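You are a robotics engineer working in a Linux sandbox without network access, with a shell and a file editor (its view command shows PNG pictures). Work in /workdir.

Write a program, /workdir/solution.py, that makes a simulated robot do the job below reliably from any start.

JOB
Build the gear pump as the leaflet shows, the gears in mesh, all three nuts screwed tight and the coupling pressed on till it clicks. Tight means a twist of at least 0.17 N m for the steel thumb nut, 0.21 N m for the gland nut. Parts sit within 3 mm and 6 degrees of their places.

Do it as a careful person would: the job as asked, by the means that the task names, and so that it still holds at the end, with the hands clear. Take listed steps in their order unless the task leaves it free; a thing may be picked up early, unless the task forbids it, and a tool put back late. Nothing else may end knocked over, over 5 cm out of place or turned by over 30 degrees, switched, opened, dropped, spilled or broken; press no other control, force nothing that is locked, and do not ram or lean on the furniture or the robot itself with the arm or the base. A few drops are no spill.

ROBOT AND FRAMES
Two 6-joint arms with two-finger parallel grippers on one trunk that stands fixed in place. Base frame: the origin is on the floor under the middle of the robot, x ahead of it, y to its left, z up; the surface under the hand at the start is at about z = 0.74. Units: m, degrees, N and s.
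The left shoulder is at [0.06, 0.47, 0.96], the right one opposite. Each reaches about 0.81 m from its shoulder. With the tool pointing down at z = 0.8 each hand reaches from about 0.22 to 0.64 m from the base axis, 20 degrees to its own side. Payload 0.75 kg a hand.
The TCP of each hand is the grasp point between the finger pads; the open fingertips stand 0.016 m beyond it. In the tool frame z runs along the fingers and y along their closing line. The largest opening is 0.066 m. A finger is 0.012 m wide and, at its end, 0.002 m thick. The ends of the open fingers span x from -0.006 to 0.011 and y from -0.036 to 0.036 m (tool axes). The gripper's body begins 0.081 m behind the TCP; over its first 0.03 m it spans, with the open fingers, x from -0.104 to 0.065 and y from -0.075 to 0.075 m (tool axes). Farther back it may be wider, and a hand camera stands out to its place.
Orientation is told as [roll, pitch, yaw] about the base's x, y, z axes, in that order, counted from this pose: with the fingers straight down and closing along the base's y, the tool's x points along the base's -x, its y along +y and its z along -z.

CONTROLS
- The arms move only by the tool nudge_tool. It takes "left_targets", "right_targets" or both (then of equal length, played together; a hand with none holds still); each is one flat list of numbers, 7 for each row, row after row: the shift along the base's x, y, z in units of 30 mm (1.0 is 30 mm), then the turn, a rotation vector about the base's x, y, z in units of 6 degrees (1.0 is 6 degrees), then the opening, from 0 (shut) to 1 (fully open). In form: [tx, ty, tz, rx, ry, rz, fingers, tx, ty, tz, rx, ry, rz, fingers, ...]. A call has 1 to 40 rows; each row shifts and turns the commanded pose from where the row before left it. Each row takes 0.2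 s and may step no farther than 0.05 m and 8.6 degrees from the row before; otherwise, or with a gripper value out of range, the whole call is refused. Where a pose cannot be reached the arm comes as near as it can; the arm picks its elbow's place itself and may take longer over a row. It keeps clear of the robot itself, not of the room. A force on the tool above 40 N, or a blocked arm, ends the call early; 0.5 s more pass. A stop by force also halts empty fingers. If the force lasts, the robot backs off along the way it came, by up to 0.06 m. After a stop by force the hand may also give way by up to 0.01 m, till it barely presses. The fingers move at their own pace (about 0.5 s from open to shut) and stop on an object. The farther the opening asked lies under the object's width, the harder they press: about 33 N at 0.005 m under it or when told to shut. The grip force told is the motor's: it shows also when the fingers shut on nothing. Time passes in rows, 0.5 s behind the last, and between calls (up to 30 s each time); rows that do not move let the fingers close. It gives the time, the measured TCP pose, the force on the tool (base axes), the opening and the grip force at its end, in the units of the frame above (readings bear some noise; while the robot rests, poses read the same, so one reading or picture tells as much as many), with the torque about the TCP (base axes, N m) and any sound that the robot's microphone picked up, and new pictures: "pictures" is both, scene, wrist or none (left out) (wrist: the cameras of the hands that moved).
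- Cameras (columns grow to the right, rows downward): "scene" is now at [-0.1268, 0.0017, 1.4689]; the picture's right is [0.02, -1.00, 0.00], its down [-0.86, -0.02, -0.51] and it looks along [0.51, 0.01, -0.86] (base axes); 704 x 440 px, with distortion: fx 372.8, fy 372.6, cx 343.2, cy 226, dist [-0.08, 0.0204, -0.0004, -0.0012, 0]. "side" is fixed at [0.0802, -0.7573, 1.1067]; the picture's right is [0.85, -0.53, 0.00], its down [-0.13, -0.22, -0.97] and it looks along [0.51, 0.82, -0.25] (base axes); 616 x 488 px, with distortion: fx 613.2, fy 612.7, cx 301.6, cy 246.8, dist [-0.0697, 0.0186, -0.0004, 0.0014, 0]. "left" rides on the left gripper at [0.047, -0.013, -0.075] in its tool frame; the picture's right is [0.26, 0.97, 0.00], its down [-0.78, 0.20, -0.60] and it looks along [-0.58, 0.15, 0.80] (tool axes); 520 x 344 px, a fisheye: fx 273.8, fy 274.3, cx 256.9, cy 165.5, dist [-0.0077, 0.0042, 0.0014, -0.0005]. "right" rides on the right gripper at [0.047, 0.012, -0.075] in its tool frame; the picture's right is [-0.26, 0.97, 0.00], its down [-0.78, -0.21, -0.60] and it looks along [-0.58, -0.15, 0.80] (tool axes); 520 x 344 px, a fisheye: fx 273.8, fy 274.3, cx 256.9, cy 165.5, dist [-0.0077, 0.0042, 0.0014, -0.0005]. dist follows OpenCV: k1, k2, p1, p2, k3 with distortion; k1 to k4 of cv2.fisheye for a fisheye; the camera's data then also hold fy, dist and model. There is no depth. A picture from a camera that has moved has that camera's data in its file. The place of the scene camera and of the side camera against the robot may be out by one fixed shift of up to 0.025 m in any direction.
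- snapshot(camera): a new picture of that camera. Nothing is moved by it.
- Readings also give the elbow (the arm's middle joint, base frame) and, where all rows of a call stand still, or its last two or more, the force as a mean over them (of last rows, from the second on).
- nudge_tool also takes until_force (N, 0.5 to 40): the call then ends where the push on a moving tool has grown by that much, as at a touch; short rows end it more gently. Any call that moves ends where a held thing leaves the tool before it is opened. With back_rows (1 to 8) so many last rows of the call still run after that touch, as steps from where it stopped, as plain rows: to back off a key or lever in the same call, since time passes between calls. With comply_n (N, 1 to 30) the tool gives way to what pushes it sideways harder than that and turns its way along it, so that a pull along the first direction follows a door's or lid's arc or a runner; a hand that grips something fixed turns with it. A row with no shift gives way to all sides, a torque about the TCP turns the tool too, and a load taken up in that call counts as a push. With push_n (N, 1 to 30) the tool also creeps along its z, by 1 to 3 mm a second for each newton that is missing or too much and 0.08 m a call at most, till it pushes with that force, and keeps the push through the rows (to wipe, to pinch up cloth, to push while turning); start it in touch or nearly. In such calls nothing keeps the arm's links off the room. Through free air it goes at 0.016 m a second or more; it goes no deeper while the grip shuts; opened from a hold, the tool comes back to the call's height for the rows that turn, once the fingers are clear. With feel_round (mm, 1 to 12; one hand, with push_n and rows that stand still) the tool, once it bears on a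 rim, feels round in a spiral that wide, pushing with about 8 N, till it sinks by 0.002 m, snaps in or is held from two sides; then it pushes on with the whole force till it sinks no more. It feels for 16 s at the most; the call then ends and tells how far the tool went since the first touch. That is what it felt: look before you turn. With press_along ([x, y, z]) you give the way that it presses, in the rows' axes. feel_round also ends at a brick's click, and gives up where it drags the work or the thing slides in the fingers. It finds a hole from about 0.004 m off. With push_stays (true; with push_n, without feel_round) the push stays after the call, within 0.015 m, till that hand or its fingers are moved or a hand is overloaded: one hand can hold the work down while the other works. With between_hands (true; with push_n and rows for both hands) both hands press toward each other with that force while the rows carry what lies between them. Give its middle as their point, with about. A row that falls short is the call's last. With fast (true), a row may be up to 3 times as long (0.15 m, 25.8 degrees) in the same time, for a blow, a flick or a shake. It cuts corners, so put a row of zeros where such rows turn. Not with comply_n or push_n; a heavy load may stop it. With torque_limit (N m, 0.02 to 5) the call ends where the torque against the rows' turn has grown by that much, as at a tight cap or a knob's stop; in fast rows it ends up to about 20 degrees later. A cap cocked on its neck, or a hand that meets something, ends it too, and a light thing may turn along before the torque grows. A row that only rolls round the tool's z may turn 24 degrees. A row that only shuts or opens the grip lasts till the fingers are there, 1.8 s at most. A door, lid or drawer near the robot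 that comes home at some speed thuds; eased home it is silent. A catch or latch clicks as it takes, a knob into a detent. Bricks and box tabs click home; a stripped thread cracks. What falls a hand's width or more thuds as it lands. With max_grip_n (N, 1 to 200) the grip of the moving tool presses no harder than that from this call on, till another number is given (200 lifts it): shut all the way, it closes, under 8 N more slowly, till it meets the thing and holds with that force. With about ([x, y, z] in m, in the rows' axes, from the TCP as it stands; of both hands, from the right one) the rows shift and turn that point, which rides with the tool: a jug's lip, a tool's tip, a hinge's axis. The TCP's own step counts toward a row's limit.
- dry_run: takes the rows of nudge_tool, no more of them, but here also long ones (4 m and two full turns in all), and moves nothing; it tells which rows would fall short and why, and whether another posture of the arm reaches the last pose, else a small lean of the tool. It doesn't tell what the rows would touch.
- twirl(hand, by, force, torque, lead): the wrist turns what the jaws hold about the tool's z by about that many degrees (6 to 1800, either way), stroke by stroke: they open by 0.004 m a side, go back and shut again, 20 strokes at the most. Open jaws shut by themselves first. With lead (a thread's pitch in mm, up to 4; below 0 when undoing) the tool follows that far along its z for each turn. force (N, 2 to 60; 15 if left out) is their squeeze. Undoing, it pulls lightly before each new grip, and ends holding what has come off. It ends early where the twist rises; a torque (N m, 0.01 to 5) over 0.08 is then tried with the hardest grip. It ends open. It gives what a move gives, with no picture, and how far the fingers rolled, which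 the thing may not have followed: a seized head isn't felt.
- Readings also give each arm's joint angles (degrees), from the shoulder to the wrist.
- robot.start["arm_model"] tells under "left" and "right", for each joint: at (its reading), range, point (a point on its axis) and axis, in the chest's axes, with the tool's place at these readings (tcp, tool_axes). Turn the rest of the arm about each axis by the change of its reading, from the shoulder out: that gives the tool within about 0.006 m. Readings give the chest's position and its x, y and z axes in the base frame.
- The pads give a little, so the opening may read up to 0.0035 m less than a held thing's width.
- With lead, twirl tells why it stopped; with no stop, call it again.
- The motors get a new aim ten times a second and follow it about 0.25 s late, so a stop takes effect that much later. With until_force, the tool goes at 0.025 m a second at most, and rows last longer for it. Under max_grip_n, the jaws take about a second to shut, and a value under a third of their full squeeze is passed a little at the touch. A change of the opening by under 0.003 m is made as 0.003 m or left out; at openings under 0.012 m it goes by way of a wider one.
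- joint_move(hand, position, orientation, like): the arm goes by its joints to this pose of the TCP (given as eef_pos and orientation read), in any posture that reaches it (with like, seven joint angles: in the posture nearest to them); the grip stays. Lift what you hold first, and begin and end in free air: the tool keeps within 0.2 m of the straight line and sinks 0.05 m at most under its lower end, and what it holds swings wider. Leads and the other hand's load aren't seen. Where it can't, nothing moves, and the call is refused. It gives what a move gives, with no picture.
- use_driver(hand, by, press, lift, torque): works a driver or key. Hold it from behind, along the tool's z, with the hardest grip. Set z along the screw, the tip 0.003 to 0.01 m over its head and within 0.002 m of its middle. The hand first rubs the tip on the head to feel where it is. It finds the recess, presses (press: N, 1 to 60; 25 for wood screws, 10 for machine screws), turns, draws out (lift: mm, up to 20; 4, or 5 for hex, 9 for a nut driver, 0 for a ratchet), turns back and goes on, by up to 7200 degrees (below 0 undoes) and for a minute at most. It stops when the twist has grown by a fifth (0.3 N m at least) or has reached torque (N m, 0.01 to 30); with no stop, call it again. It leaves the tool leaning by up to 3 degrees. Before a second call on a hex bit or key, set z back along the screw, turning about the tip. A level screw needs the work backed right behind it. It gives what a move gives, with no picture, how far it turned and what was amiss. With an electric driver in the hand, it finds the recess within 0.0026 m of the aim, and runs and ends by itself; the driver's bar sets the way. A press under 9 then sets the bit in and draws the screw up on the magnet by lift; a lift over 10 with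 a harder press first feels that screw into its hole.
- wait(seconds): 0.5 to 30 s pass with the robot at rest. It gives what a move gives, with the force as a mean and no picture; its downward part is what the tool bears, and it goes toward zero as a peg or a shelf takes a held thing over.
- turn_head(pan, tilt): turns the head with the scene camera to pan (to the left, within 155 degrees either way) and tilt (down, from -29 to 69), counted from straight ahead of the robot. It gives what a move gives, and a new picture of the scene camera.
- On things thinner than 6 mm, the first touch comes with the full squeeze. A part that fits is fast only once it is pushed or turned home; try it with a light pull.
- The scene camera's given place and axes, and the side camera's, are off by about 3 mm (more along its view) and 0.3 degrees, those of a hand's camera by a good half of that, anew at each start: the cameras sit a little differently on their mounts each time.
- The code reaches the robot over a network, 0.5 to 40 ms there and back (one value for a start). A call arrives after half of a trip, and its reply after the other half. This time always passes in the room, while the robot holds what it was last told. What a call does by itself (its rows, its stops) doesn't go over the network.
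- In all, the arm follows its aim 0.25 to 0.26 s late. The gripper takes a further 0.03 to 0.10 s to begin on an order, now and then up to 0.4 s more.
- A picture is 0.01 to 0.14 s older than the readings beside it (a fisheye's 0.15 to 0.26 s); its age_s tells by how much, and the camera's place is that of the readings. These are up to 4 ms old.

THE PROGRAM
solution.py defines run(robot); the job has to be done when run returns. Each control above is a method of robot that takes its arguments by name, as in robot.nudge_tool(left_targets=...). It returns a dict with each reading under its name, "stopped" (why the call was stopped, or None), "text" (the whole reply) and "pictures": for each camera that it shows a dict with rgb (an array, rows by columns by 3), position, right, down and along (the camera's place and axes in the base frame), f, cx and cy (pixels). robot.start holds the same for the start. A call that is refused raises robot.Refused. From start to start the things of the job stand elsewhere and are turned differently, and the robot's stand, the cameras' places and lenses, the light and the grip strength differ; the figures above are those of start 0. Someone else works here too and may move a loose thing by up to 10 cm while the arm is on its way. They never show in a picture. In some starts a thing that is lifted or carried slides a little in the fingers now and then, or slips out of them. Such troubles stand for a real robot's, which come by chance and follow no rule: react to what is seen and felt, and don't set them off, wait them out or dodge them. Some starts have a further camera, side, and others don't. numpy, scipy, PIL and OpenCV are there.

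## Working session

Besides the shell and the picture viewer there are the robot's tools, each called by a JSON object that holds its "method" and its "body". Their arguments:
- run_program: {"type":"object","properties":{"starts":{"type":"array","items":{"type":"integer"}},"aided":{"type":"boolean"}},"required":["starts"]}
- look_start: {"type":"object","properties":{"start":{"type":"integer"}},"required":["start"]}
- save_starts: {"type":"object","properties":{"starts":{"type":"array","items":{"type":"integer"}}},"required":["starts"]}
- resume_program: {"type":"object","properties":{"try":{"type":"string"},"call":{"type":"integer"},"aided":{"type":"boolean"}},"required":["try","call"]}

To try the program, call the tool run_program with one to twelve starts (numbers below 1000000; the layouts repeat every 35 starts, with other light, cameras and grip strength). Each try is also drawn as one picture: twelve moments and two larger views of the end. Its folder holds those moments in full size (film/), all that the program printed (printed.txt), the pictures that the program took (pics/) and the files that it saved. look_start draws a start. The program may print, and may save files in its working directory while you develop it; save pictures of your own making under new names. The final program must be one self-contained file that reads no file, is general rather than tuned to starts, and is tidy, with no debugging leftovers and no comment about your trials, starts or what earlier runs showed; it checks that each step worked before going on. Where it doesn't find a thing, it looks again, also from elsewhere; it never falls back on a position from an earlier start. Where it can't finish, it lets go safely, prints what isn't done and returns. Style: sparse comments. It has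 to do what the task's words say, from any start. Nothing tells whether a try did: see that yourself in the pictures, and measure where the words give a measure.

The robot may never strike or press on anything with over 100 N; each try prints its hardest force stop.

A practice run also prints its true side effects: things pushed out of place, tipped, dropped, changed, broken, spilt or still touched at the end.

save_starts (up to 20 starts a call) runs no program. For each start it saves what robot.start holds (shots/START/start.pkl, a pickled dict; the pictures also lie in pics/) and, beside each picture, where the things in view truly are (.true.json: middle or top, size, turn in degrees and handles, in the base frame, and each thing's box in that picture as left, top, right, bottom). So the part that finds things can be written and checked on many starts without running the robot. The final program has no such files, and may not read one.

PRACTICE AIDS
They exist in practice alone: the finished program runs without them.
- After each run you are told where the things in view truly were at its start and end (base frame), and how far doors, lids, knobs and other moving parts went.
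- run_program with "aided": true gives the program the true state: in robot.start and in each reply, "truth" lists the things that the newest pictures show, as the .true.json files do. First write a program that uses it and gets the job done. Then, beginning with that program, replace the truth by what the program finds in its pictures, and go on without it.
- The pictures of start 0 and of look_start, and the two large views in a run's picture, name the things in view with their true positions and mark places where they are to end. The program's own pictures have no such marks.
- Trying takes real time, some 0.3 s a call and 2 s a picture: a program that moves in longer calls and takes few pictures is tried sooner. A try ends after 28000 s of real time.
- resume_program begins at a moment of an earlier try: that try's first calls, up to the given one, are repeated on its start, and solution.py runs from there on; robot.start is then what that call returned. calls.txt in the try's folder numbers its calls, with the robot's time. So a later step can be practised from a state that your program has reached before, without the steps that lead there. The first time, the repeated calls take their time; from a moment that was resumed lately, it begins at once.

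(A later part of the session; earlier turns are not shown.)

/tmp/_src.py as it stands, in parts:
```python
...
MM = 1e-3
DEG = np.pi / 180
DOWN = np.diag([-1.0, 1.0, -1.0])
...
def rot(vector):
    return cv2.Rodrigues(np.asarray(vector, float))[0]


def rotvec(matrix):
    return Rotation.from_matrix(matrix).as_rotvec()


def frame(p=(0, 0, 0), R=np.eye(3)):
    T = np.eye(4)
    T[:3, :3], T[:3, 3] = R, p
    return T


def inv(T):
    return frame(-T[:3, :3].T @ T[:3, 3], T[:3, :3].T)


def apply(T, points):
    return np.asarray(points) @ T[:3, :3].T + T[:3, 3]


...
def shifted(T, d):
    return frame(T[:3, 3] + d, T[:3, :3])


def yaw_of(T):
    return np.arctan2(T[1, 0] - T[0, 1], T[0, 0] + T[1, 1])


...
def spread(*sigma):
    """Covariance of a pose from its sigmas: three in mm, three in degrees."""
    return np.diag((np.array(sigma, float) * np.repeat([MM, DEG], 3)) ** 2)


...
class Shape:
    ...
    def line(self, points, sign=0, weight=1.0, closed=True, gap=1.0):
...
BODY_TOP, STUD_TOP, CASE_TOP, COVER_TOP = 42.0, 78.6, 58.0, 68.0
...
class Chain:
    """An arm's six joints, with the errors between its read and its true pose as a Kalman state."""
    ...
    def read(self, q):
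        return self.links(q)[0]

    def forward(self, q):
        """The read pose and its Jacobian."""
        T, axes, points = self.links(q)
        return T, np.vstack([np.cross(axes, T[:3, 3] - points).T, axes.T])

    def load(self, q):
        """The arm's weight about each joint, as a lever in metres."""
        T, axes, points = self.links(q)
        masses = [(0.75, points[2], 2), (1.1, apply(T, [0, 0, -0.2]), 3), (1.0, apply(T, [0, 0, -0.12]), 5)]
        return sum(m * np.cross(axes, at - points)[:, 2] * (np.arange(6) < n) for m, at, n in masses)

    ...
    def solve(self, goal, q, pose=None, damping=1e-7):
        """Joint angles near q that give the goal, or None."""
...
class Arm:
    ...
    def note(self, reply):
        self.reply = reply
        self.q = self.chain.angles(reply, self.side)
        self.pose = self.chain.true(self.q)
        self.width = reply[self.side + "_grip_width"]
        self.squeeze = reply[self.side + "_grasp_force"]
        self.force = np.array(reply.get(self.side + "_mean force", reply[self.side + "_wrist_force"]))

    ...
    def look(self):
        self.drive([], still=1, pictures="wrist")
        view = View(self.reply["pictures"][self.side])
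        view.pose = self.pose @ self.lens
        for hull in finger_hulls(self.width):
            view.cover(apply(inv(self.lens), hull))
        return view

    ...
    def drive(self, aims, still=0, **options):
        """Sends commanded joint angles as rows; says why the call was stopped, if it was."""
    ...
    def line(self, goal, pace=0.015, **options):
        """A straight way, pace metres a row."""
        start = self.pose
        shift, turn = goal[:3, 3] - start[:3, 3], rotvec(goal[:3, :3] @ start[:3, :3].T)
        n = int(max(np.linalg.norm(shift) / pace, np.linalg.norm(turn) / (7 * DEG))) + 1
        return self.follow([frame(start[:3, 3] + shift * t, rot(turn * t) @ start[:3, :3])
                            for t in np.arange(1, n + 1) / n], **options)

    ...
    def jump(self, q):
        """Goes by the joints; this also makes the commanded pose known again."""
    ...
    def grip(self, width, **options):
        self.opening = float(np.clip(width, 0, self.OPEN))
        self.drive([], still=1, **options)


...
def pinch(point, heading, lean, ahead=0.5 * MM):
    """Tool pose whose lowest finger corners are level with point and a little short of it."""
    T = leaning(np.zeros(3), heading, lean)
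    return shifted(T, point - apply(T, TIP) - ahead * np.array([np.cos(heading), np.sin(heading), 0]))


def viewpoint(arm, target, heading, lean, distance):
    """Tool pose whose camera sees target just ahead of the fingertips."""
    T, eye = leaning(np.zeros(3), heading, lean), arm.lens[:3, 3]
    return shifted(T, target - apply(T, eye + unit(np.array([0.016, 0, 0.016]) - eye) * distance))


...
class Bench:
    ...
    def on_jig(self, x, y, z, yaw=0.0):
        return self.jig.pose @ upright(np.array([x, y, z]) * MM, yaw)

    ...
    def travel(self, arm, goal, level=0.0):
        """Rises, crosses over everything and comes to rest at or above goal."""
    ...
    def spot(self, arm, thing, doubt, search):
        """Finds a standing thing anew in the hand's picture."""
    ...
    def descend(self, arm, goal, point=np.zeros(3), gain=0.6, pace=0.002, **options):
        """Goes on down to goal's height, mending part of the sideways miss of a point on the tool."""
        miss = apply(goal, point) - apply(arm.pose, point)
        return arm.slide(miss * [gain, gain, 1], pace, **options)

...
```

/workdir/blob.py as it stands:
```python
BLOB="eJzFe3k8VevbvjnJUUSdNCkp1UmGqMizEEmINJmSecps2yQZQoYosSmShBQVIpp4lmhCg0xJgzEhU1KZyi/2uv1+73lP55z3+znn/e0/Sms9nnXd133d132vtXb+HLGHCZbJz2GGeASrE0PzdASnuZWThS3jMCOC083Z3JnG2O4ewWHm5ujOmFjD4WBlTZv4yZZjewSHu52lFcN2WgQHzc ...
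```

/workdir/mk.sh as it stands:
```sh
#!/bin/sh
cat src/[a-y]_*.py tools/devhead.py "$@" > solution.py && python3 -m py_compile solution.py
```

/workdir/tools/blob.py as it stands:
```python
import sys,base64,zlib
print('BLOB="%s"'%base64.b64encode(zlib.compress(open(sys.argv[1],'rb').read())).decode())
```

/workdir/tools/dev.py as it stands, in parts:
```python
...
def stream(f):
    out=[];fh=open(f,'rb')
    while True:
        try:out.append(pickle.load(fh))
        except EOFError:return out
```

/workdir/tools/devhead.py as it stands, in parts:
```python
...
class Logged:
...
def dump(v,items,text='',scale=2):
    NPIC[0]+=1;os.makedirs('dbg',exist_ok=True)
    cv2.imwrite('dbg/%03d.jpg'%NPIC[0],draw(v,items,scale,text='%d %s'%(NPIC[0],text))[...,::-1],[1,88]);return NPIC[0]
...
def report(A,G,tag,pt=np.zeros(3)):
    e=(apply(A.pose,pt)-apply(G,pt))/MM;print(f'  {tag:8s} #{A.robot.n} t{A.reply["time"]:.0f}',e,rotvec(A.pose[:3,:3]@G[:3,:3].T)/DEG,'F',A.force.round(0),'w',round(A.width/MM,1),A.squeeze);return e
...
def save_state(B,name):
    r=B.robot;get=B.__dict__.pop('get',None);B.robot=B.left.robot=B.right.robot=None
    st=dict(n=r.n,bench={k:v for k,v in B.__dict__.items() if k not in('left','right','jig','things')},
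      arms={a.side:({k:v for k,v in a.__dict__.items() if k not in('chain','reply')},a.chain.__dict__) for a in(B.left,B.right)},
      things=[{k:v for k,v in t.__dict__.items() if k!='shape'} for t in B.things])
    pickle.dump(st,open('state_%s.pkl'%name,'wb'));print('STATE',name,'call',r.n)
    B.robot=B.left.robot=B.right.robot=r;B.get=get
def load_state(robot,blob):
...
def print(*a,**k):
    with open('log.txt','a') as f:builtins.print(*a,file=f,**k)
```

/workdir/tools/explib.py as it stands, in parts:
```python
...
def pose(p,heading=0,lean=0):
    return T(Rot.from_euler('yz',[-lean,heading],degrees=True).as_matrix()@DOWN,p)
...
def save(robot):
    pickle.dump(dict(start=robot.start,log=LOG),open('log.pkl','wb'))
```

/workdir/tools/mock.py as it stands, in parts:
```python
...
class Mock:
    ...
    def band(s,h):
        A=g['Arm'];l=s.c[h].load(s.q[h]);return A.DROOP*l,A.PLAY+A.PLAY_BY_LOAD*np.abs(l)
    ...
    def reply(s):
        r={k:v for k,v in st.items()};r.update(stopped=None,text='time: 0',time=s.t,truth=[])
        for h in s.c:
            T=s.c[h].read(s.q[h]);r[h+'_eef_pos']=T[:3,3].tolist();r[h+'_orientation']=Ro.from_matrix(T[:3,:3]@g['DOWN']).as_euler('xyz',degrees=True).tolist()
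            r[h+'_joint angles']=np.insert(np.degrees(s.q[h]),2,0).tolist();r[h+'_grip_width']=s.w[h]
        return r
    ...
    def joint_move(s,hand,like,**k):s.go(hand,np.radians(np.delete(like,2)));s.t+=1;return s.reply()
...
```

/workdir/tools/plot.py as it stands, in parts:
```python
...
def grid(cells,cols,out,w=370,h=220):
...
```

```bash
cd /workdir && python3 - <<'E'
import sys;sys.path.insert(0,'tools')
from dev import *
st=pickle.load(open('shots/0/start.pkl','rb'));c=Chain(st,'right')
print((c.limits/DEG).round(0).tolist())
last=None
for d in stream('runs/025_start0/drive.pkl'):
    if d['side']=='right' and 170<=d['n']<=200:
        T,J=c.forward(d['q']);tau=J[:3,:3].T@d['F']
        if last:print(d['n'],d['by'][:5],d['rows'],'daim',((d['aim']-last['aim'])/DEG)[1:3].round(2),'dq',((d['q']-last['q'])/DEG)[1:3].round(2),'lead',((d['aim']-d['q']-d['m'])/DEG).round(2),'tau',tau.round(1))
        last=d
E
grep -n joint_move runs/025_start0/calls.txt | head -3; grep -h joint_move runs/0*/calls.txt | head -20 | cut -c1-150
```

```text
[[-175.0, 175.0], [-104.0, 70.0], [2.0, 178.0], [-175.0, 175.0], [-105.0, 126.0], [-175.0, 175.0]]
171 track 5 daim [0.62 1.08] dq [0.49 1.28] lead [ 0.02  1.51 -0.28  1.52  0.95  0.11] tau [0.4 0.4 0. ]
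172 track 4 daim [ 0.46 -0.41] dq [0.66 0.03] lead [ 0.26  1.28 -0.74  1.38  1.06  0.07] tau [-1.4  4.   4.7]
173 look 0 daim [0. 0.] dq [ 0.02 -0.01] lead [ 0.26  1.26 -0.72  1.38  1.08  0.06] tau [-1.7  3.6  4.4]
174 slide 5 daim [-0.05  1.83] dq [0.11 1.06] lead [0.34 1.1  0.05 1.05 0.57 0.15] tau [-0.   0.7 -0.2]
175 slide 5 daim [0.34 1.24] dq [0.33 0.49] lead [0.17 1.12 0.8  1.9  0.52 0.64] tau [ 1.2 -5.2 -4.8]
176 track 4 daim [-2.75 -3.55] dq [-0.04 -2.12] lead [ 0.06 -1.58 -0.63  1.35  1.05 -0.2 ] tau [0.5 8.1 3.8]
177 track 2 daim [0.41 1.17] dq [-0.01  0.55] lead [ 0.31 -1.17 -0.01  1.12  0.63  0.16] tau [ 2.4  4.1 -1.6]
178 look 0 daim [0. 0.] dq [-0.04  0.13] lead [ 0.25 -1.13 -0.13  1.21  0.71  0.04] tau [ 2.5  3.6 -2. ]
179 slide 2 daim [0.22 0.24] dq [-0.01  0.27] lead [ 0.2  -0.9  -0.16  1.04  0.65  0.17] tau [1.2 4.4 0.8]
180 slide 5 daim [0.54 0.82] dq [-0.04  0.79] lead [ 0.2  -0.33 -0.13  1.14  0.74  0.15] tau [ 0.8  2.5 -1.5]
181 track 4 daim [-1.13 -2.27] dq [-0.04 -1.15] lead [ 0.02 -1.42 -1.25  1.49  1.07 -0.67] tau [0.6 8.3 3.4]
182 track 2 daim [1.44 0.37] dq [-0.01 -0.37] lead [ 0.27  0.03 -0.5   0.87  0.89  0.36] tau [-0.2  4.5  2.5]
183 look 0 daim [0. 0.] dq [-0.   -0.01] lead [ 0.26  0.04 -0.49  0.82  0.9   0.33] tau [-0.1  5.   3.4]
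184 slide 4 daim [-0.14  1.67] dq [-0.03  0.34] lead [ 0.3  -0.07  0.84  0.6   0.17  0.68] tau [ 1.3  1.6 -0.9]
185 slide 8 daim [0.24 2.25] dq [-0.04  1.66] lead [ 0.3   0.2   1.43  0.54 -0.1   0.95] tau [ 0.6  0.5 -0.6]
186 track 4 daim [-1.54 -4.34] dq [-0.03 -2.31] lead [ 0.07 -1.3  -0.6   1.25  0.98 -0.36] tau [-0.2  7.6  4. ]
187 track 3 daim [2.49 1.17] dq [0.16 0.85] lead [ 0.32  1.03 -0.28  0.81  0.85  0.42] tau [ 0.7  1.1 -0.3]
188 look 0 daim [0. 0.] dq [0.   0.05] lead [ 0.32  1.09 -0.3   0.8   0.89  0.42] tau [ 0.7  1.2 -0.2]
189 slide 2 daim [0.21 0.04] dq [0.25 0.04] lead [ 0.44  1.05 -0.31  0.58  0.79  0.68] tau [-2.1  4.1  5. ]
190 slide 4 daim [0.63 0.05] dq [0.06 0.56] lead [ 0.21  1.63 -0.82  1.15  0.9   0.01] tau [-0.3  1.2  0.4]
191 track 4 daim [-3.39 -1.27] dq [ 0.   -1.29] lead [-0.   -1.77 -0.79  1.55  1.04 -0.69] tau [1.1 8.3 3.5]
192 track 3 daim [0.4  0.76] dq [-0.06  0.27] lead [ 0.25 -1.31 -0.3   0.73  0.76  0.2 ] tau [0.2 7.1 2.5]
193 look 0 daim [0. 0.] dq [-0.04 -0.02] lead [ 0.26 -1.27 -0.27  0.54  0.65  0.34] tau [0.5 7.  2.8]
194 slide 2 daim [0.03 0.34] dq [-0.03 -0.34] lead [ 0.37 -1.2   0.41  0.34  0.31  0.69] tau [1.  5.5 1.7]
195 slide 7 daim [0.32 1.73] dq [-0.07  1.21] lead [ 0.22 -0.82  0.92  0.67 -0.06  0.53] tau [ 1.3  1.7 -2.1]
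196 track 4 daim [-0.74 -2.88] dq [-0.04 -2.58] lead [ 0.04 -1.52  0.62  0.93  0.19  0.24] tau [0.  6.6 3.7]
197 track 4 daim [0.4  1.16] dq [-0.06  1.45] lead [ 0.28 -1.06  0.33  1.09  0.4   0.55] tau [ 2.3  3.  -2.2]
198 look 0 daim [0. 0.] dq [-0.02  0.  ] lead [ 0.27 -1.04  0.31  1.08  0.37  0.54] tau [ 2.2  3.6 -1.8]
199 slide 4 daim [0.03 1.25] dq [-0.05  1.77] lead [ 0.21 -0.97 -0.21  0.96  0.62  0.27] tau [ 2.5  3.6 -2.2]
200 slide 3 daim [0.46 0.09] dq [-0.03  0.13] lead [ 0.2  -0.48 -0.24  0.98  0.67  0.26] tau [ 2.3  3.7 -1.1]
1:1 1.0 s joint_move
3:3 5.6 s joint_move
103 179.8 s joint_move
104 180.6 s joint_move
105 181.4 s joint_move
106 182.2 s joint_move
107 183.0 s joint_move
108 183.8 s joint_move
1 2.1 s joint_move
2 4.0 s joint_move
1 2.0 s joint_move
2 3.9 s joint_move
1 2.1 s joint_move
2 4.0 s joint_move
4 6.5 s joint_move
6 9.1 s joint_move
8 11.2 s joint_move
11 15.1 s joint_move
22 27.1 s joint_move
41 47.9 s joint_move
52 60.5 s joint_move
1 2.0 s joint_move
```

```bash
cd /workdir && cat > exp15.py <<'E'
def run(robot):
    robot=Logged(robot);B=load_state(robot,BLOB);L,R=B.left,B.right;th=B.get('case')[0];QUIET[0]=1
    lean=45*DEG;P=np.array([0,-45.5,4.5])*MM
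    def G(pose,z=0):return shifted(pinch(apply(pose,P),yaw_of(pose),lean,1.5*MM),[0,0,z*MM])
    R.opening=.058
    B.travel(R,viewpoint(R,th.pose[:3,3],30*DEG,15*DEG,.19));B.spot(R,th,spread(4,4,.7,.2,.2,3),20)
    B.travel(R,G(th.pose));R.line(G(th.pose,45));B.spot(R,th,spread(1,1,.7,.2,.2,1),6)
    R.line(G(th.pose,20),.005);B.spot(R,th,spread(1,1,.7,.2,.2,1),6)
    B.descend(R,G(th.pose),pace=.004);report(R,G(th.pose),'down');B.spot(R,th,spread(1,1,.7,.2,.2,1),0)
    R.grip(0);report(R,G(th.pose),'shut');B.spot(R,th,spread(2,2,.7,.2,.2,2),8);held=inv(R.pose)@th.pose
    R.weight,R.centre=4.5,apply(held,[0,0,.008])
    R.line(shifted(R.pose,[0,0,.02]),.005);R.line(shifted(R.pose,[0,0,.04]),.01)
    th.pose=R.pose@held;B.spot(R,th,spread(1,1,1,2,2,1),8);held=inv(R.pose)@th.pose
    S=B.on_jig(0,0,STUD_TOP);N=np.array([0,-54*MM,0]);F=-N
    def at(z,tilt=0,yaw=0,x=0,y=0):return S@frame(N+np.array([x,y,z])*MM,rot([tilt*DEG,0,yaw*DEG]))@frame(-N)@inv(held)
    B.travel(R,at(40,3));th.pose=R.pose@held;B.held=held;save_state(B,'casehigh')
    for z,x,y in[(34,0,0),(28,0,0),(22,0,0),(16,0,0),(30,0,0),(24,0,0),(18,0,0),(15,0,0),(15,2,0),(15,0,0),(15,0,2),(15,0,0),(14,0,0),(13,0,0),(30,0,0),(24,0,0),(18,0,0),(12,0,0)]:
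        g=at(z,3,0,x,y);q=R.chain.solve(g,R.q,R.chain.true);q0=R.q;R.jump(q);T=inv(S)@R.pose@held
        m,h=R.band(R.q)
        print(robot.n,'t%.1f'%R.reply['time'],(z,x,y),((apply(T,N)-N)/MM-[x,y,z]).round(1),'dq',((R.q-q0)/DEG).round(1),'lead',((R.aim-R.q-m)/DEG).round(2))
    print(h/DEG)
    for k in range(3):
        R.note(robot.wait(seconds=1.5));T=inv(S)@R.pose@held;print('wait',((apply(T,N)-N)/MM-[x,y,z]).round(1))
    R.look();T=inv(S)@R.pose@held;print('look',((apply(T,N)-N)/MM-[x,y,z]).round(1))
E
./mk.sh blob.py lib1.py exp15.py && python3 tools/mock.py 2>&1 | tail -5; tail -2 /tmp/mock/log.txt
```

```text
wait [ 5.2  3.5 15. ]
look [ 5.2  3.5 15. ]
```

{"method": "resume_program", "body": {"try": "023_start0", "call": 152}}

```text
start 0: the program ran to its end; ended at 262 s after 38 calls; force stops 0; side effects: gp case is still touched; picture: runs/026_start0/film.png
truly, at the start (base frame, m): dowel pin middle [0.585, 0.25, 0.76], turned -90.0 degrees; dowel pin middle [0.585, 0.202, 0.76], turned -90.0 degrees; carbon bush middle [0.416, 0.087, 0.747], turned -119.0 degrees; carbon bush middle [0.363, 0.126, 0.747], turned -54.0 degrees; gear case middle [0.494, -0.177, 0.748], turned -93.0 degrees; drive gear middle [0.585, 0.364, 0.785], turned -79.0 degrees; idler gear middle [0.585, 0.304, 0.766], turned -79.0 degrees; pump cover middle [0.658, -0.192, 0.752], turned -77.0 degrees; shaft seal middle [0.473, 0.183, 0.747], turned -88.0 degrees; steel thumb nut middle [0.388, -0.088, 0.75], turned -84.0 degrees; steel thumb nut middle [0.313, -0.071, 0.75], turned -68.0 degrees; gland nut middle [0.362, -0.218, 0.75], turned -69.0 degrees; shaft coupling middle [0.389, 0.285, 0.752], turned -64.0 degrees
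truly, at the end (base frame, m): dowel pin middle [0.589, -0.006, 0.786], turned -152.0 degrees; dowel pin middle [0.589, 0.066, 0.786], turned -64.0 degrees; carbon bush middle [0.575, 0.017, 0.775], turned -23.0 degrees; carbon bush middle [0.575, 0.043, 0.775], turned 53.0 degrees; gear case middle [0.577, 0.029, 0.84], turned -90.0 degrees; drive gear middle [0.585, 0.364, 0.785], turned -79.0 degrees; idler gear middle [0.585, 0.304, 0.766], turned -79.0 degrees; pump cover middle [0.658, -0.192, 0.752], turned -77.0 degrees; shaft seal middle [0.473, 0.183, 0.747], turned -88.0 degrees; steel thumb nut middle [0.388, -0.088, 0.75], turned -84.0 degrees; steel thumb nut middle [0.313, -0.071, 0.75], turned -68.0 degrees; gland nut middle [0.362, -0.218, 0.75], turned -69.0 degrees; shaft coupling middle [0.389, 0.285, 0.752], turned -64.0 degrees; gear pump leaflet middle [0.759, 0.129, 0.873], turned -86.0 degrees
```

```bash
cd /workdir && cut -c1-190 runs/026_start0/log.txt
```

```text
  down     #160 t231 [ 0.56 -0.64  1.8 ] [ 0.07  0.12 -0.16] F [-5. -4.  6.] w 58.0 0.0
  shut     #162 t233 [ 2.43 -0.11  3.22] [ 0.34 -0.24 -0.63] F [-4. -4.  6.] w 40.9 33.3
STATE casehigh call 168
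169 t242.9 (34, 0, 0) [3.4 1.  4.3] dq [-0.2  0.5  1.1 -0.1 -1.6  0.8] lead [-0.06  1.02  0.59  0.98  0.45  0.35]
170 t243.6 (28, 0, 0) [3.2 0.1 4.4] dq [-0.   0.2  0.7 -0.5 -0.5  0.9] lead [0.06 1.13 0.4  1.1  0.45 0.08]
171 t244.3 (22, 0, 0) [ 3.2 -0.2  3.5] dq [-0.   0.6  0.1 -0.2 -0.3  0.3] lead [0.07 0.91 0.75 0.95 0.01 0.35]
172 t245.1 (16, 0, 0) [4.  0.7 5.4] dq [ 0.   0.4  0.  -0.4 -0.5  0.6] lead [ 0.06  0.87  1.1   1.   -0.05  0.35]
173 t245.8 (30, 0, 0) [ 3.6 -1.4 -4.4] dq [-0.  -0.1 -0.9  0.5  1.4 -1.3] lead [ 0.07 -1.89  0.3   1.35  0.18  0.15]
174 t246.5 (24, 0, 0) [ 3.4 -1.1 -4.1] dq [ 0.   0.   1.1 -0.6 -1.2  1. ] lead [ 0.07 -1.54  0.32  1.57  0.56 -0.13]
175 t247.3 (18, 0, 0) [ 2.9 -1.5 -2.8] dq [ 0.  -0.   1.  -0.5 -0.9  0.9] lead [ 0.06 -1.12 -0.32  1.73  0.95 -0.41]
176 t248.0 (15, 0, 0) [ 3.5 -0.5  3.6] dq [-0.  -0.  -0.6  0.3  0.4 -0.3] lead [ 0.07  0.06 -0.25  1.24  0.42  0.12]
177 t248.7 (15, 2, 0) [2.8 1.  6.3] dq [ 0.   0.1 -0.6 -0.1 -0.  -0. ] lead [-0.1   1.36 -0.58  1.6   0.68 -0.34]
178 t249.5 (15, 0, 0) [4.3 0.2 3.4] dq [-0.   0.1  0.2 -0.  -0.   0. ] lead [ 0.06 -0.18  0.84  1.34  0.46  0.24]
179 t250.2 (15, 0, 2) [ 4.1 -0.8  4.3] dq [ 0.1 -0.  -0.1 -0.   0.   0.1] lead [ 0.23  1.32 -0.82  1.54  0.93 -0.18]
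180 t251.0 (15, 0, 0) [3.4 1.3 5.8] dq [ 0.1  0.  -0.4  0.3  0.5 -0.3] lead [-0.06 -1.13  1.34  1.07 -0.06  0.46]
181 t251.7 (14, 0, 0) [1.9 0.6 1.1] dq [ 0.  -0.   1.  -0.2 -0.7  0.4] lead [-0.06 -1.05  0.38  1.14  0.29  0.16]
182 t252.4 (13, 0, 0) [3.1 1.  3.2] dq [-0.  -0.  -0.  -0.3 -0.2  0.1] lead [-0.06 -0.02  0.11  1.43  0.65  0.14]
183 t253.2 (30, 0, 0) [ 1.5 -0.8 -9.2] dq [-0.  -0.1 -1.2  1.3  1.9 -1.9] lead [-0.03 -2.03 -0.16  1.13  0.47  0.28]
184 t253.9 (24, 0, 0) [ 1.6 -0.1 -7.6] dq [ 0.  -0.   1.  -0.6 -1.2  0.9] lead [-0.04 -1.65 -0.01  1.36  0.84  0.06]
185 t254.6 (18, 0, 0) [ 1.7 -0.1 -2. ] dq [-0.  -0.1  0.2 -0.1 -0.2  0.2] lead [-0.02 -1.19 -0.22  1.1   0.71  0.49]
186 t255.4 (12, 0, 0) [ 2.4 -0.5  2. ] dq [ 0.   0.3 -0.  -0.5 -0.1  0.8] lead [-0.03  0.87  0.52  1.26  0.08  0.27]
[0.11 0.96 0.36 0.2  0.12 0.05]
wait [ 2.5 -0.3  0.9]
wait [ 2.5 -0.3  0.4]
wait [ 2.5 -0.5  0.3]
look [ 2.5 -0.5  0.1]
```

```bash
cd /workdir && cat > exp16.py <<'E'
def run(robot):
    robot=Logged(robot);B=load_state(robot,BLOB);L,R=B.left,B.right
    def jm(aim,like=True):
        T=R.chain.read(aim);R.aim=aim
        R.note(robot.joint_move(hand='right',position=T[:3,3].tolist(),orientation=Rotation.from_matrix(T[:3,:3]@DOWN).as_euler('xyz',degrees=True).tolist(),**(dict(like=np.insert(aim/DEG,2,0).tolist()) if like else {})))
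    q0=R.q.copy();a0=q0+R.band(q0)[0];print(q0/DEG,R.band(q0)[0]/DEG);print(np.linalg.inv(R.chain.forward(a0)[1])[2]*np.repeat([MM/DEG,1],3))
    def go(d,tag=''):
        jm(a0+np.array(d)*DEG);print(tag,'t%.1f'%R.reply['time'],np.round(d,2),'->',((R.q-q0)/DEG).round(2),R.force.round(0))
    for k in range(3):go([0]*6,'same')
    for e in list(np.arange(1,8)*.3)+list(2.1-np.arange(1,8)*.3):go([0,0,e,0,0,0],'elbow')
    s=np.array([0,-.55,1,0,-.45,0])
    for e in (1,2,3,3,3,2,1,0,0):go(s*e,'sing')
    R.note(robot.wait(seconds=1));print('wait',((R.q-q0)/DEG).round(2))
    R.look();print('still',((R.q-q0)/DEG).round(2))
    print(R.reply['text'][:100]);jm(a0);print(R.reply['text'][:300])
E
python3 tools/blob.py runs/026_start0/state_casehigh.pkl > blob.py && ./mk.sh blob.py lib1.py exp16.py && python3 tools/mock.py 2>&1 | tail -5; head -2 /tmp/mock/log.txt
```

```text
[ 49.45  56.76  40.3  -36.3   56.    68.91] [-0.08 -2.18 -1.08 -1.79 -0.85  0.84]
[-0.5  -0.58 -0.14  1.42 -1.55  1.36]
```

{"method": "resume_program", "body": {"try": "026_start0", "call": 168}}

```text
start 0: the program ran to its end; ended at 264 s after 29 calls; force stops 0; side effects: none; picture: runs/027_start0/film.png
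truly, at the start (base frame, m): dowel pin middle [0.585, 0.25, 0.76], turned -90.0 degrees; dowel pin middle [0.585, 0.202, 0.76], turned -90.0 degrees; carbon bush middle [0.416, 0.087, 0.747], turned -119.0 degrees; carbon bush middle [0.363, 0.126, 0.747], turned -54.0 degrees; gear case middle [0.494, -0.177, 0.748], turned -93.0 degrees; drive gear middle [0.585, 0.364, 0.785], turned -79.0 degrees; idler gear middle [0.585, 0.304, 0.766], turned -79.0 degrees; pump cover middle [0.658, -0.192, 0.752], turned -77.0 degrees; shaft seal middle [0.473, 0.183, 0.747], turned -88.0 degrees; steel thumb nut middle [0.388, -0.088, 0.75], turned -84.0 degrees; steel thumb nut middle [0.313, -0.071, 0.75], turned -68.0 degrees; gland nut middle [0.362, -0.218, 0.75], turned -69.0 degrees; shaft coupling middle [0.389, 0.285, 0.752], turned -64.0 degrees
truly, at the end (base frame, m): dowel pin middle [0.589, -0.006, 0.786], turned -151.0 degrees; dowel pin middle [0.589, 0.066, 0.786], turned -60.0 degrees; carbon bush middle [0.575, 0.017, 0.775], turned -23.0 degrees; carbon bush middle [0.575, 0.043, 0.775], turned 53.0 degrees; gear case middle [0.656, 0.053, 0.759], turned -86.0 degrees; drive gear middle [0.585, 0.364, 0.785], turned -79.0 degrees; idler gear middle [0.585, 0.304, 0.766], turned -79.0 degrees; pump cover middle [0.658, -0.192, 0.752], turned -77.0 degrees; shaft seal middle [0.473, 0.183, 0.747], turned -88.0 degrees; steel thumb nut middle [0.388, -0.088, 0.75], turned -84.0 degrees; steel thumb nut middle [0.313, -0.071, 0.75], turned -68.0 degrees; gland nut middle [0.362, -0.218, 0.75], turned -69.0 degrees; shaft coupling middle [0.389, 0.285, 0.752], turned -64.0 degrees; gear pump leaflet middle [0.765, 0.129, 0.873], turned -86.0 degrees
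```

```bash
cd /workdir && cut -c1-190 runs/027_start0/log.txt
```

```text
[ 49.34  56.17  39.91 -36.59  55.58  70.  ] [-0.08 -2.19 -1.09 -1.81 -0.88  0.86]
[-0.51 -0.59 -0.15  1.41 -1.58  1.38]
same t243.4 [0 0 0 0 0 0] -> [ 0.02  0.02 -0.26 -1.68 -0.88  1.1 ] [10. 12. -3.]
same t244.1 [0 0 0 0 0 0] -> [ 0.01 -0.02 -0.24 -1.72 -0.92  1.09] [ 7.  7. -3.]
same t244.8 [0 0 0 0 0 0] -> [-0.01 -0.07 -0.22 -1.72 -0.89  1.08] [ 7.  8. -2.]
elbow t245.5 [0.  0.  0.3 0.  0.  0. ] -> [-0.01 -0.09 -0.04 -1.89 -1.21  1.41] [15. 18. -2.]
elbow t246.2 [0.  0.  0.6 0.  0.  0. ] -> [ 0.   -0.11 -0.31 -1.52 -0.63  0.78] [11. 14. -1.]
elbow t247.0 [0.  0.  0.9 0.  0.  0. ] -> [ 0.01 -0.13 -0.1  -1.49 -0.8   0.92] [ 8. 10. -2.]
elbow t247.7 [0.  0.  1.2 0.  0.  0. ] -> [-0.01 -0.11  0.67 -1.52 -1.03  1.11] [12. 14. -1.]
elbow t248.4 [0.  0.  1.5 0.  0.  0. ] -> [ 0.01 -0.13  0.67 -1.48 -0.8   0.82] [ 3.  4. -3.]
elbow t249.1 [0.  0.  1.8 0.  0.  0. ] -> [ 0.   -0.15  0.69 -1.4  -0.79  0.71] [ 5.  6. -2.]
elbow t249.9 [0.  0.  2.1 0.  0.  0. ] -> [-0.01 -0.17  1.25 -1.51 -0.83  0.8 ] [ 7.  7. -3.]
elbow t250.6 [0.  0.  1.8 0.  0.  0. ] -> [-0.01 -0.19  1.19 -1.5  -0.64  0.69] [-1. -2. -3.]
elbow t251.3 [0.  0.  1.5 0.  0.  0. ] -> [-0.02 -0.22  1.19 -1.48 -0.73  0.71] [-1. -2. -3.]
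elbow t252.0 [0.  0.  1.2 0.  0.  0. ] -> [-0.03 -0.24  0.58 -1.39 -0.51  0.51] [-4. -4. -4.]
elbow t252.7 [0.  0.  0.9 0.  0.  0. ] -> [-0.02 -0.24  0.1  -1.32 -0.39  0.41] [ 3.  5. -2.]
elbow t253.5 [0.  0.  0.6 0.  0.  0. ] -> [-0.02 -0.26  0.1  -1.3  -0.56  0.52] [ 3.  4. -2.]
elbow t254.2 [0.  0.  0.3 0.  0.  0. ] -> [-0.01 -0.3  -0.11 -1.7  -0.57  0.79] [ 4.  6. -2.]
elbow t254.9 [0. 0. 0. 0. 0. 0.] -> [-0.04 -0.28 -0.51 -1.6  -0.62  0.81] [-4. -3. -4.]
sing t255.6 [ 0.   -0.55  1.    0.   -0.45  0.  ] -> [-0.04 -0.3  -0.52 -1.6  -0.61  0.81] [13. 16. -1.]
sing t256.4 [ 0.  -1.1  2.   0.  -0.9  0. ] -> [-0.03 -0.96  1.33 -1.81 -1.78  1.38] [15. 19. -3.]
sing t257.1 [ 0.   -1.65  3.    0.   -1.35  0.  ] -> [-0.03 -1.47  2.26 -1.82 -2.2   1.22] [16. 17. -3.]
sing t257.8 [ 0.   -1.65  3.    0.   -1.35  0.  ] -> [-0.02 -1.52  2.37 -1.89 -2.21  1.22] [16. 17. -2.]
sing t258.5 [ 0.   -1.65  3.    0.   -1.35  0.  ] -> [-0.02 -1.55  2.4  -1.89 -2.18  1.22] [14. 17. -1.]
sing t259.2 [ 0.  -1.1  2.   0.  -0.9  0. ] -> [-0.03 -1.59  1.94 -1.73 -2.06  1.08] [-4. -3. -4.]
sing t260.0 [ 0.   -0.55  1.    0.   -0.45  0.  ] -> [-0.03 -1.61  1.66 -1.7  -2.05  0.98] [-4. -6. -4.]
sing t260.7 [ 0. -0.  0.  0. -0.  0.] -> [-0.03 -1.62 -0.41 -1.32 -0.75  0.44] [-13. -14.  -0.]
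sing t261.4 [ 0. -0.  0.  0. -0.  0.] -> [-0.03 -1.61 -0.44 -1.28 -0.71  0.44] [-11. -15.  -2.]
wait [-0.04 -1.56 -0.53 -1.27 -0.71  0.42]
still [-0.04 -1.57 -0.53 -1.27 -0.71  0.42]
time: 263.6
left_eef_pos: [0.2986, 0.421, 1.0037]
left_orientation: [-0.3, 1.1, -1.8]
left_wrist_for
time: 264.4
left_eef_pos: [0.2986, 0.421, 1.0037]
left_orientation: [-0.3, 1.1, -1.8]
left_wrist_force: [-0.3, 0.0, 0.5]
left_moment: [0.01, 0.14, -0.02]
left_grip_width: 0.0148
left_grasp_force: 0.1
left_joint angles: [11.2, -20.1, 0.0, 121.4, 0.5, 79.8, 9.3]
left_elbow: [0.0139, 0.479, 1.262]
righ
```

View /workdir/runs/027_start0/film.png

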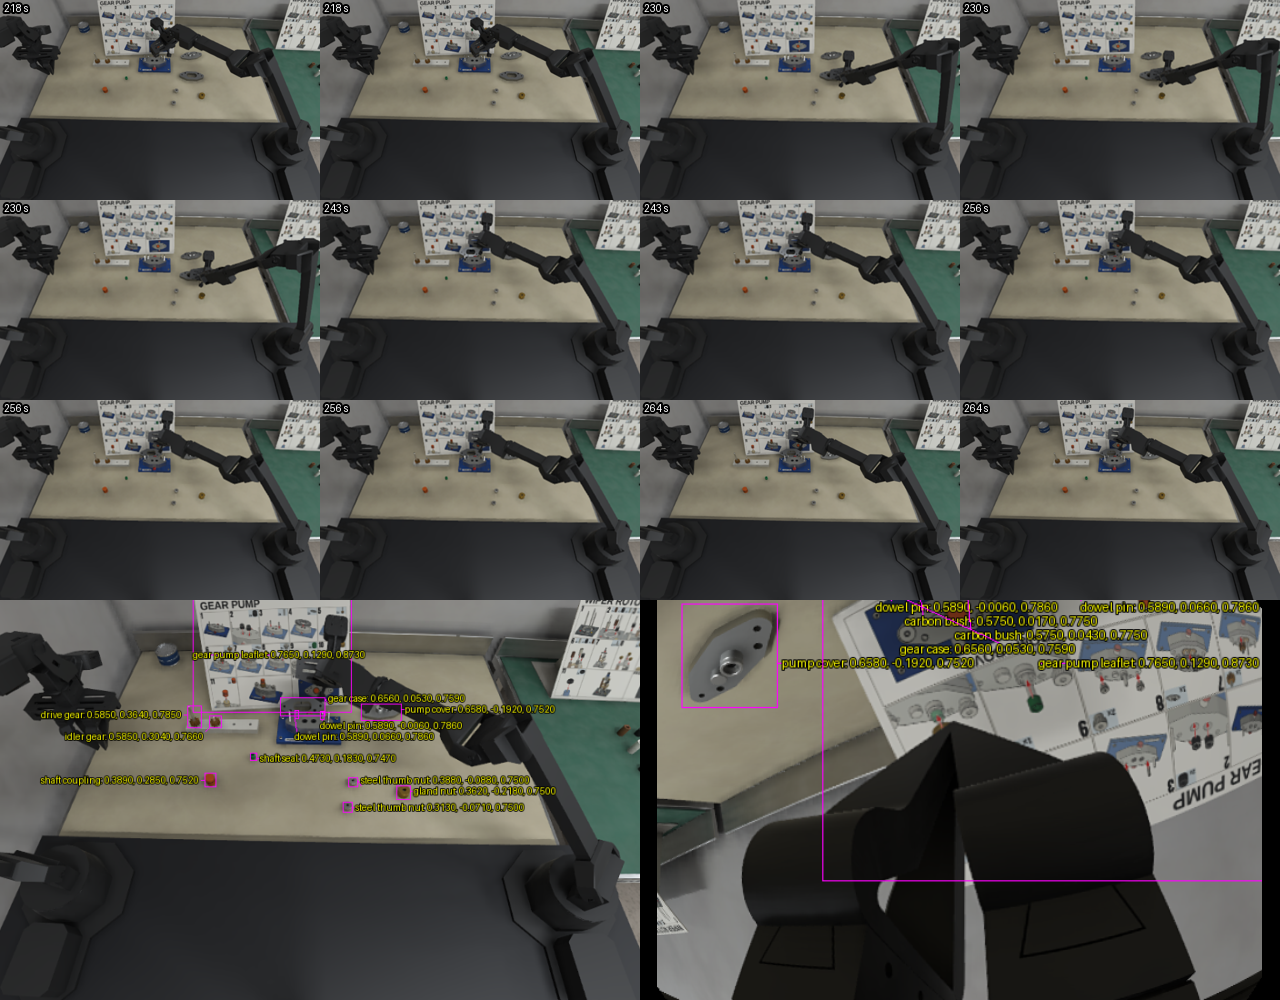

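```bash
cd /workdir && head -3 runs/027_start0/calls.txt; tail -32 runs/027_start0/calls.txt | head -5; cat runs/027_start0/printed.txt | head; ls runs/027_start0/film
```

```text
1 1.0 s joint_move
2 4.9 s nudge_tool
3 5.6 s joint_move
166 238.0 s nudge_tool
167 239.4 s nudge_tool
168 242.6 s nudge_tool
169 243.4 s joint_move
170 244.1 s joint_move
00_218s.png
01_218s.png
02_230s.png
03_230s.png
04_230s.png
05_243s.png
06_243s.png
07_256s.png
08_256s.png
09_256s.png
10_264s.png
11_264s.png
```

```bash
cd /workdir && python3 - <<'E'
from PIL import Image
ims=[Image.open(f'runs/{r}/film/{f}') for r,f in(('027_start0','05_243s.png'),('027_start0','06_243s.png'),('027_start0','07_256s.png'))]
print(ims[0].size);w,h=ims[0].size
M=Image.new('RGB',(1200,400))
for k,i in enumerate(ims):M.paste(i.crop((int(w*.38),int(h*.08),int(w*.38)+int(h*.36),int(h*.44))).resize((400,400),Image.BICUBIC),(k*400,0))
M.save('pics/m.png')
E
python3 - <<'E'
import sys;sys.path.insert(0,'/workdir/tools')
from dev import *
for r in('025','026'):
  print([(d['n'],round(d['w']*1e3,1)) for d in stream(f'/workdir/runs/{r}_start0/drive.pkl') if d['side']=='right' and d['n']>160][:52:3])
E
```

```text
(640, 400)
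[(161, 58.0), (164, 40.6), (167, 40.6), (170, 40.6), (173, 40.6), (176, 40.6), (179, 40.6), (182, 40.6), (185, 40.6), (188, 40.6), (191, 40.6), (194, 40.6), (197, 40.6), (200, 40.6), (203, 40.6), (206, 40.6), (209, 40.6), (212, 40.6)]
[(161, 58.0), (164, 40.9), (167, 40.6)]
```

View /workdir/pics/m.png

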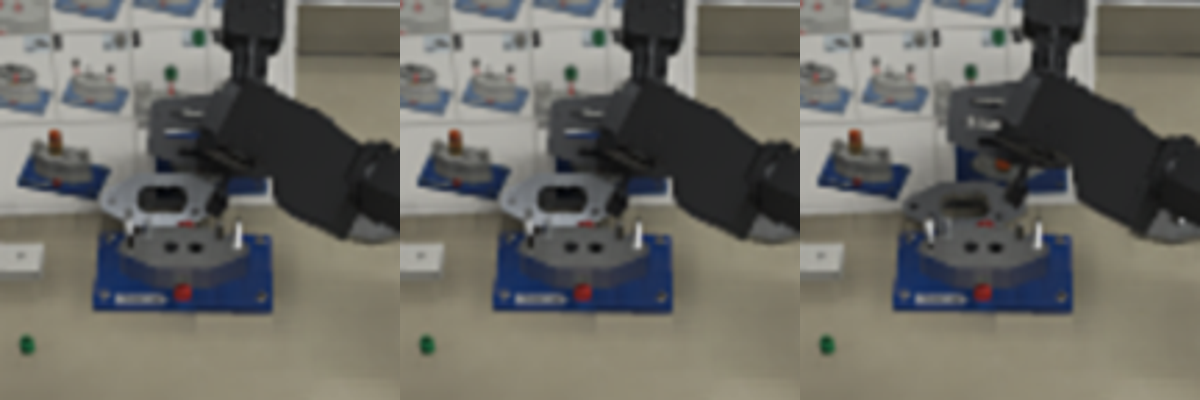

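```bash
cd /workdir && cat > exp16.py <<'E'
def run(robot):
    robot=Logged(robot);B=load_state(robot,BLOB);L,R=B.left,B.right;R.weight=0
    def jm(p,o):
        R.note(robot.joint_move(hand='right',position=list(map(float,p)),orientation=list(map(float,o)),like=np.insert(R.q/DEG,2,0).tolist()))
    a0=R.q+R.band(R.q)[0];T=R.chain.read(a0);p0=T[:3,3].round(2);o0=Rotation.from_matrix(T[:3,:3]@DOWN).as_euler('xyz',degrees=True).round(0);out=[]
    def go(tag,dp,do):
        p,o=p0+np.array(dp)*MM,o0+np.array(do);jm(p,o)
        a=R.chain.solve(frame(p,Rotation.from_euler('xyz',o,degrees=True).as_matrix()@DOWN),a0);out.append((tag,dp,do,a,R.q.copy(),R.force.copy()))
    for k in range(40):go('y',[0,-k*.2,0],[0,0,0])
    for k in range(40):go('yaw',[0,-8,0],[0,0,k*.06])
    for k in range(25):go('z',[0,-8,k*.3],[0,0,2.4])
    pickle.dump(out,open('out.pkl','wb'));print(p0,o0)
E
./mk.sh blob.py lib1.py exp16.py && python3 tools/mock.py 2>&1 | tail -5; head -2 /tmp/mock/log.txt; cat tools/plot.py
```

```text
[ 0.58 -0.02  0.91] [ 11. -43. -11.]
import numpy as np, cv2
COL=[(0,0,255),(255,0,0),(0,150,0),(0,0,0),(200,0,200),(0,160,200),(150,150,0)]
def grid(cells,cols,out,w=370,h=220):
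    rows=(len(cells)+cols-1)//cols
    im=np.full((rows*h,cols*w,3),255,np.uint8)
    for i,(name,series) in enumerate(cells):
        ox,oy=(i%cols)*w,(i//cols)*h
        series=[s if isinstance(s,tuple) else (np.arange(len(s)),s) for s in series]
        xs=np.concatenate([s[0] for s in series]);ys=np.concatenate([s[1] for s in series])
        x0,x1,y0,y1=xs.min(),xs.max()+1e-9,ys.min(),ys.max()+1e-9
        for s,c in zip(series,COL):
            P=np.stack([ox+8+(np.asarray(s[0])-x0)/(x1-x0)*(w-16),oy+h-8-(np.asarray(s[1])-y0)/(y1-y0)*(h-28)],1).astype(np.int32)
            if len(s)>2:
                for p in P: cv2.circle(im,tuple(int(v) for v in p),2,c,-1)
            else: cv2.polylines(im,[P],False,c,1)
        cv2.putText(im,f'{name} x{x0:.3g}..{x1:.3g} y{y0:.3g}..{y1:.3g}',(ox+4,oy+13),0,.42,(0,0,0));cv2.rectangle(im,(ox,oy),(ox+w,oy+h),(200,200,200))
    cv2.imwrite(out,im)
```

{"method": "resume_program", "body": {"try": "027_start0", "call": 170}}

```text
start 0: the program ran to its end; ended at 318 s after 105 calls; force stops 0; side effects: gp case is still touched; picture: runs/028_start0/film.png
truly, at the start (base frame, m): dowel pin middle [0.585, 0.25, 0.76], turned -90.0 degrees; dowel pin middle [0.585, 0.202, 0.76], turned -90.0 degrees; carbon bush middle [0.416, 0.087, 0.747], turned -119.0 degrees; carbon bush middle [0.363, 0.126, 0.747], turned -54.0 degrees; gear case middle [0.494, -0.177, 0.748], turned -93.0 degrees; drive gear middle [0.585, 0.364, 0.785], turned -79.0 degrees; idler gear middle [0.585, 0.304, 0.766], turned -79.0 degrees; pump cover middle [0.658, -0.192, 0.752], turned -77.0 degrees; shaft seal middle [0.473, 0.183, 0.747], turned -88.0 degrees; steel thumb nut middle [0.388, -0.088, 0.75], turned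 -84.0 degrees; steel thumb nut middle [0.313, -0.071, 0.75], turned -68.0 degrees; gland nut middle [0.362, -0.218, 0.75], turned -69.0 degrees; shaft coupling middle [0.389, 0.285, 0.752], turned -64.0 degrees
truly, at the end (base frame, m): dowel pin middle [0.589, -0.006, 0.786], turned -152.0 degrees; dowel pin middle [0.589, 0.066, 0.786], turned -64.0 degrees; carbon bush middle [0.575, 0.017, 0.775], turned -23.0 degrees; carbon bush middle [0.575, 0.043, 0.775], turned 53.0 degrees; gear case middle [0.575, 0.019, 0.862], turned -87.0 degrees; drive gear middle [0.585, 0.364, 0.785], turned -79.0 degrees; idler gear middle [0.585, 0.304, 0.766], turned -79.0 degrees; pump cover middle [0.658, -0.192, 0.752], turned -77.0 degrees; shaft seal middle [0.473, 0.183, 0.747], turned -88.0 degrees; steel thumb nut middle [0.388, -0.088, 0.75], turned -84.0 degrees; steel thumb nut middle [0.313, -0.071, 0.75], turned -68.0 degrees; gland nut middle [0.362, -0.218, 0.75], turned -69.0 degrees; shaft coupling middle [0.389, 0.285, 0.752], turned -64.0 degrees; gear pump leaflet middle [0.759, 0.129, 0.873], turned -86.0 degrees
```

```bash
cd /workdir && python3 - <<'E'
import sys;sys.path.insert(0,'/workdir/tools')
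from dev import *
from plot import grid
o=pickle.load(open('runs/028_start0/out.pkl','rb'));cells=[]
for tag in('y','yaw','z'):
    A=np.array([x[3] for x in o if x[0]==tag])/DEG;Q=np.array([x[4] for x in o if x[0]==tag])/DEG
    for j in(0,2,3,4):cells.append((f'{tag} j{j}',[A[:,j]-A[:,j].mean(),Q[:,j]-Q[:,j].mean()]))
grid(cells,4,'pics/m.png',330,200)
E
```

```text
(no output)
```

View /workdir/pics/m.png

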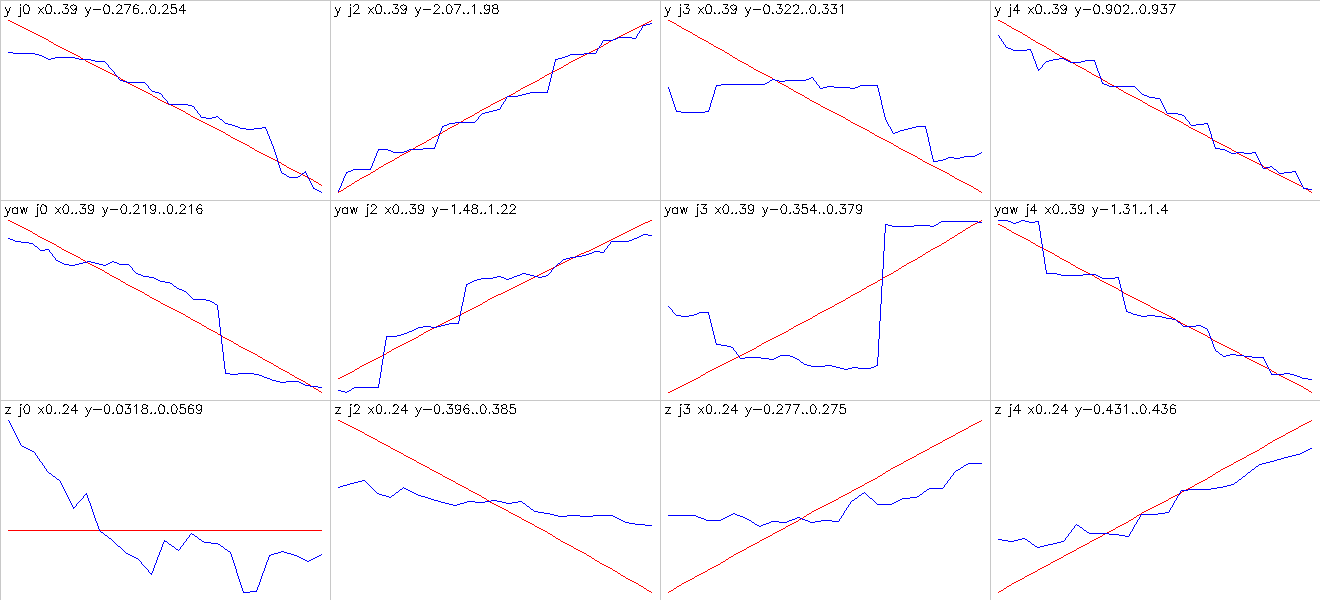

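```bash
cd /workdir && python3 - <<'E'
import sys;sys.path.insert(0,'/workdir/tools')
from dev import *
o=pickle.load(open('runs/028_start0/out.pkl','rb'))
st=pickle.load(open('shots/0/start.pkl','rb'));c=Chain(st,'right')
for a,b in zip(o[:80],o[1:80]):
    d=(b[4]-a[4])/DEG
    if np.abs(d).max()>.07:
        A,Bb=c.read(a[4]),c.read(b[4]);print(b[0],np.round(b[1][1],1),np.round(b[2][2],2),d.round(2),'rot',(rotvec(Bb[:3,:3]@A[:3,:3].T)/DEG).round(2),(b[5]-a[5]).round(0))
print(st['arm_model']['right']['point'][:2],st['arm_model']['right']['at'])
E
```

```text
y -0.2 0 [-0.   -0.02  0.46 -0.09 -0.13  0.12] rot [-0.23  0.17  0.  ] [0. 2. 0.]
y -1.0 0 [-0.01 -0.01  0.48  0.01 -0.22  0.1 ] rot [-0.13  0.21  0.05] [-6. -6. -2.]
y -1.2 0 [ 0.01 -0.01 -0.01  0.1   0.1   0.01] rot [ 0.02  0.11 -0.08] [-5. -7. -1.]
y -1.4 0 [ 0.    0.02 -0.07  0.    0.02 -0.01] rot [ 0.02 -0.02 -0.  ] [ 1. -1. -0.]
y -1.8 0 [-0.01 -0.04  0.08 -0.   -0.04  0.01] rot [0.   0.01 0.01] [ 0.  1. -0.]
y -2.6 0 [-0.03 -0.06  0.53  0.02 -0.24  0.01] rot [-0.18  0.22  0.11] [ 1.  2. -1.]
y -3.6 0 [-0.03 -0.01  0.21  0.01 -0.09  0.01] rot [-0.08  0.1   0.02] [3. 3. 0.]
y -4.2 0 [-0.   -0.01  0.31 -0.   -0.17  0.01] rot [-0.11  0.12  0.09] [ 3.  5. -0.]
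y -4.8 0 [-0.03 -0.03  0.04  0.01 -0.11 -0.01] rot [ 0.07 -0.03  0.04] [0. 1. 0.]
y -5.4 0 [-0.02 -0.04  0.8  -0.13 -0.26  0.22] rot [-0.33  0.29 -0.  ] [ 4.  5. -2.]
y -5.8 0 [-0.01 -0.06  0.07  0.01 -0.04 -0.  ] rot [ 0.02 -0.    0.01] [-1.  0. -0.]
y -6.6 0 [-0.06 -0.02  0.31 -0.13 -0.17  0.19] rot [-0.06  0.03 -0.07] [1. 2. 0.]
y -6.8 0 [-0.08 -0.02 -0.    0.    0.02  0.  ] rot [ 0.01 -0.01 -0.09] [-3. -2. -1.]
y -7.0 0 [-0.02 -0.06  0.07  0.01 -0.07 -0.01] rot [ 0.04 -0.02  0.03] [-0. -3.  1.]
y -7.6 0 [-0.05 -0.04  0.32  0.   -0.19 -0.02] rot [-0.09  0.1   0.08] [5. 6. 0.]
yaw -8 0.36 [-0.03 -0.04  0.79 -0.14 -0.81 -0.  ] rot [-0.11  0.05  0.5 ] [ 5.  7. -1.]
yaw -8 0.96 [-0.02 -0.04  0.62 -0.01 -0.53 -0.  ] rot [-0.09  0.15  0.31] [ 6.  5. -1.]
yaw -8 1.38 [-0.02 -0.04  0.04  0.   -0.11 -0.4 ] rot [-0.19 -0.06  0.34] [-5. -4. -0.]
yaw -8 1.56 [-0.01 -0.04  0.02  0.01 -0.07 -0.01] rot [ 0.06 -0.03  0.04] [ 0. -1. -1.]
yaw -8 1.62 [-0.17 -0.06  0.15  0.6  -0.32 -0.5 ] rot [0.2  0.35 0.26] [8. 8. 0.]
yaw -8 1.68 [-0.   -0.02  0.11 -0.01 -0.1  -0.01] rot [-0.01  0.01  0.07] [-1.  0.  0.]
yaw -8 2.04 [-0.01 -0.05  0.18  0.02 -0.27 -0.1 ] rot [ 0.03 -0.02  0.23] [3. 2. 0.]
[[0.06, -0.47, -0.0481], [0.06, -0.47, 0.0]] [55.78, 34.37, 0.0, 54.15, 0.04, 92.57, 55.5]
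```

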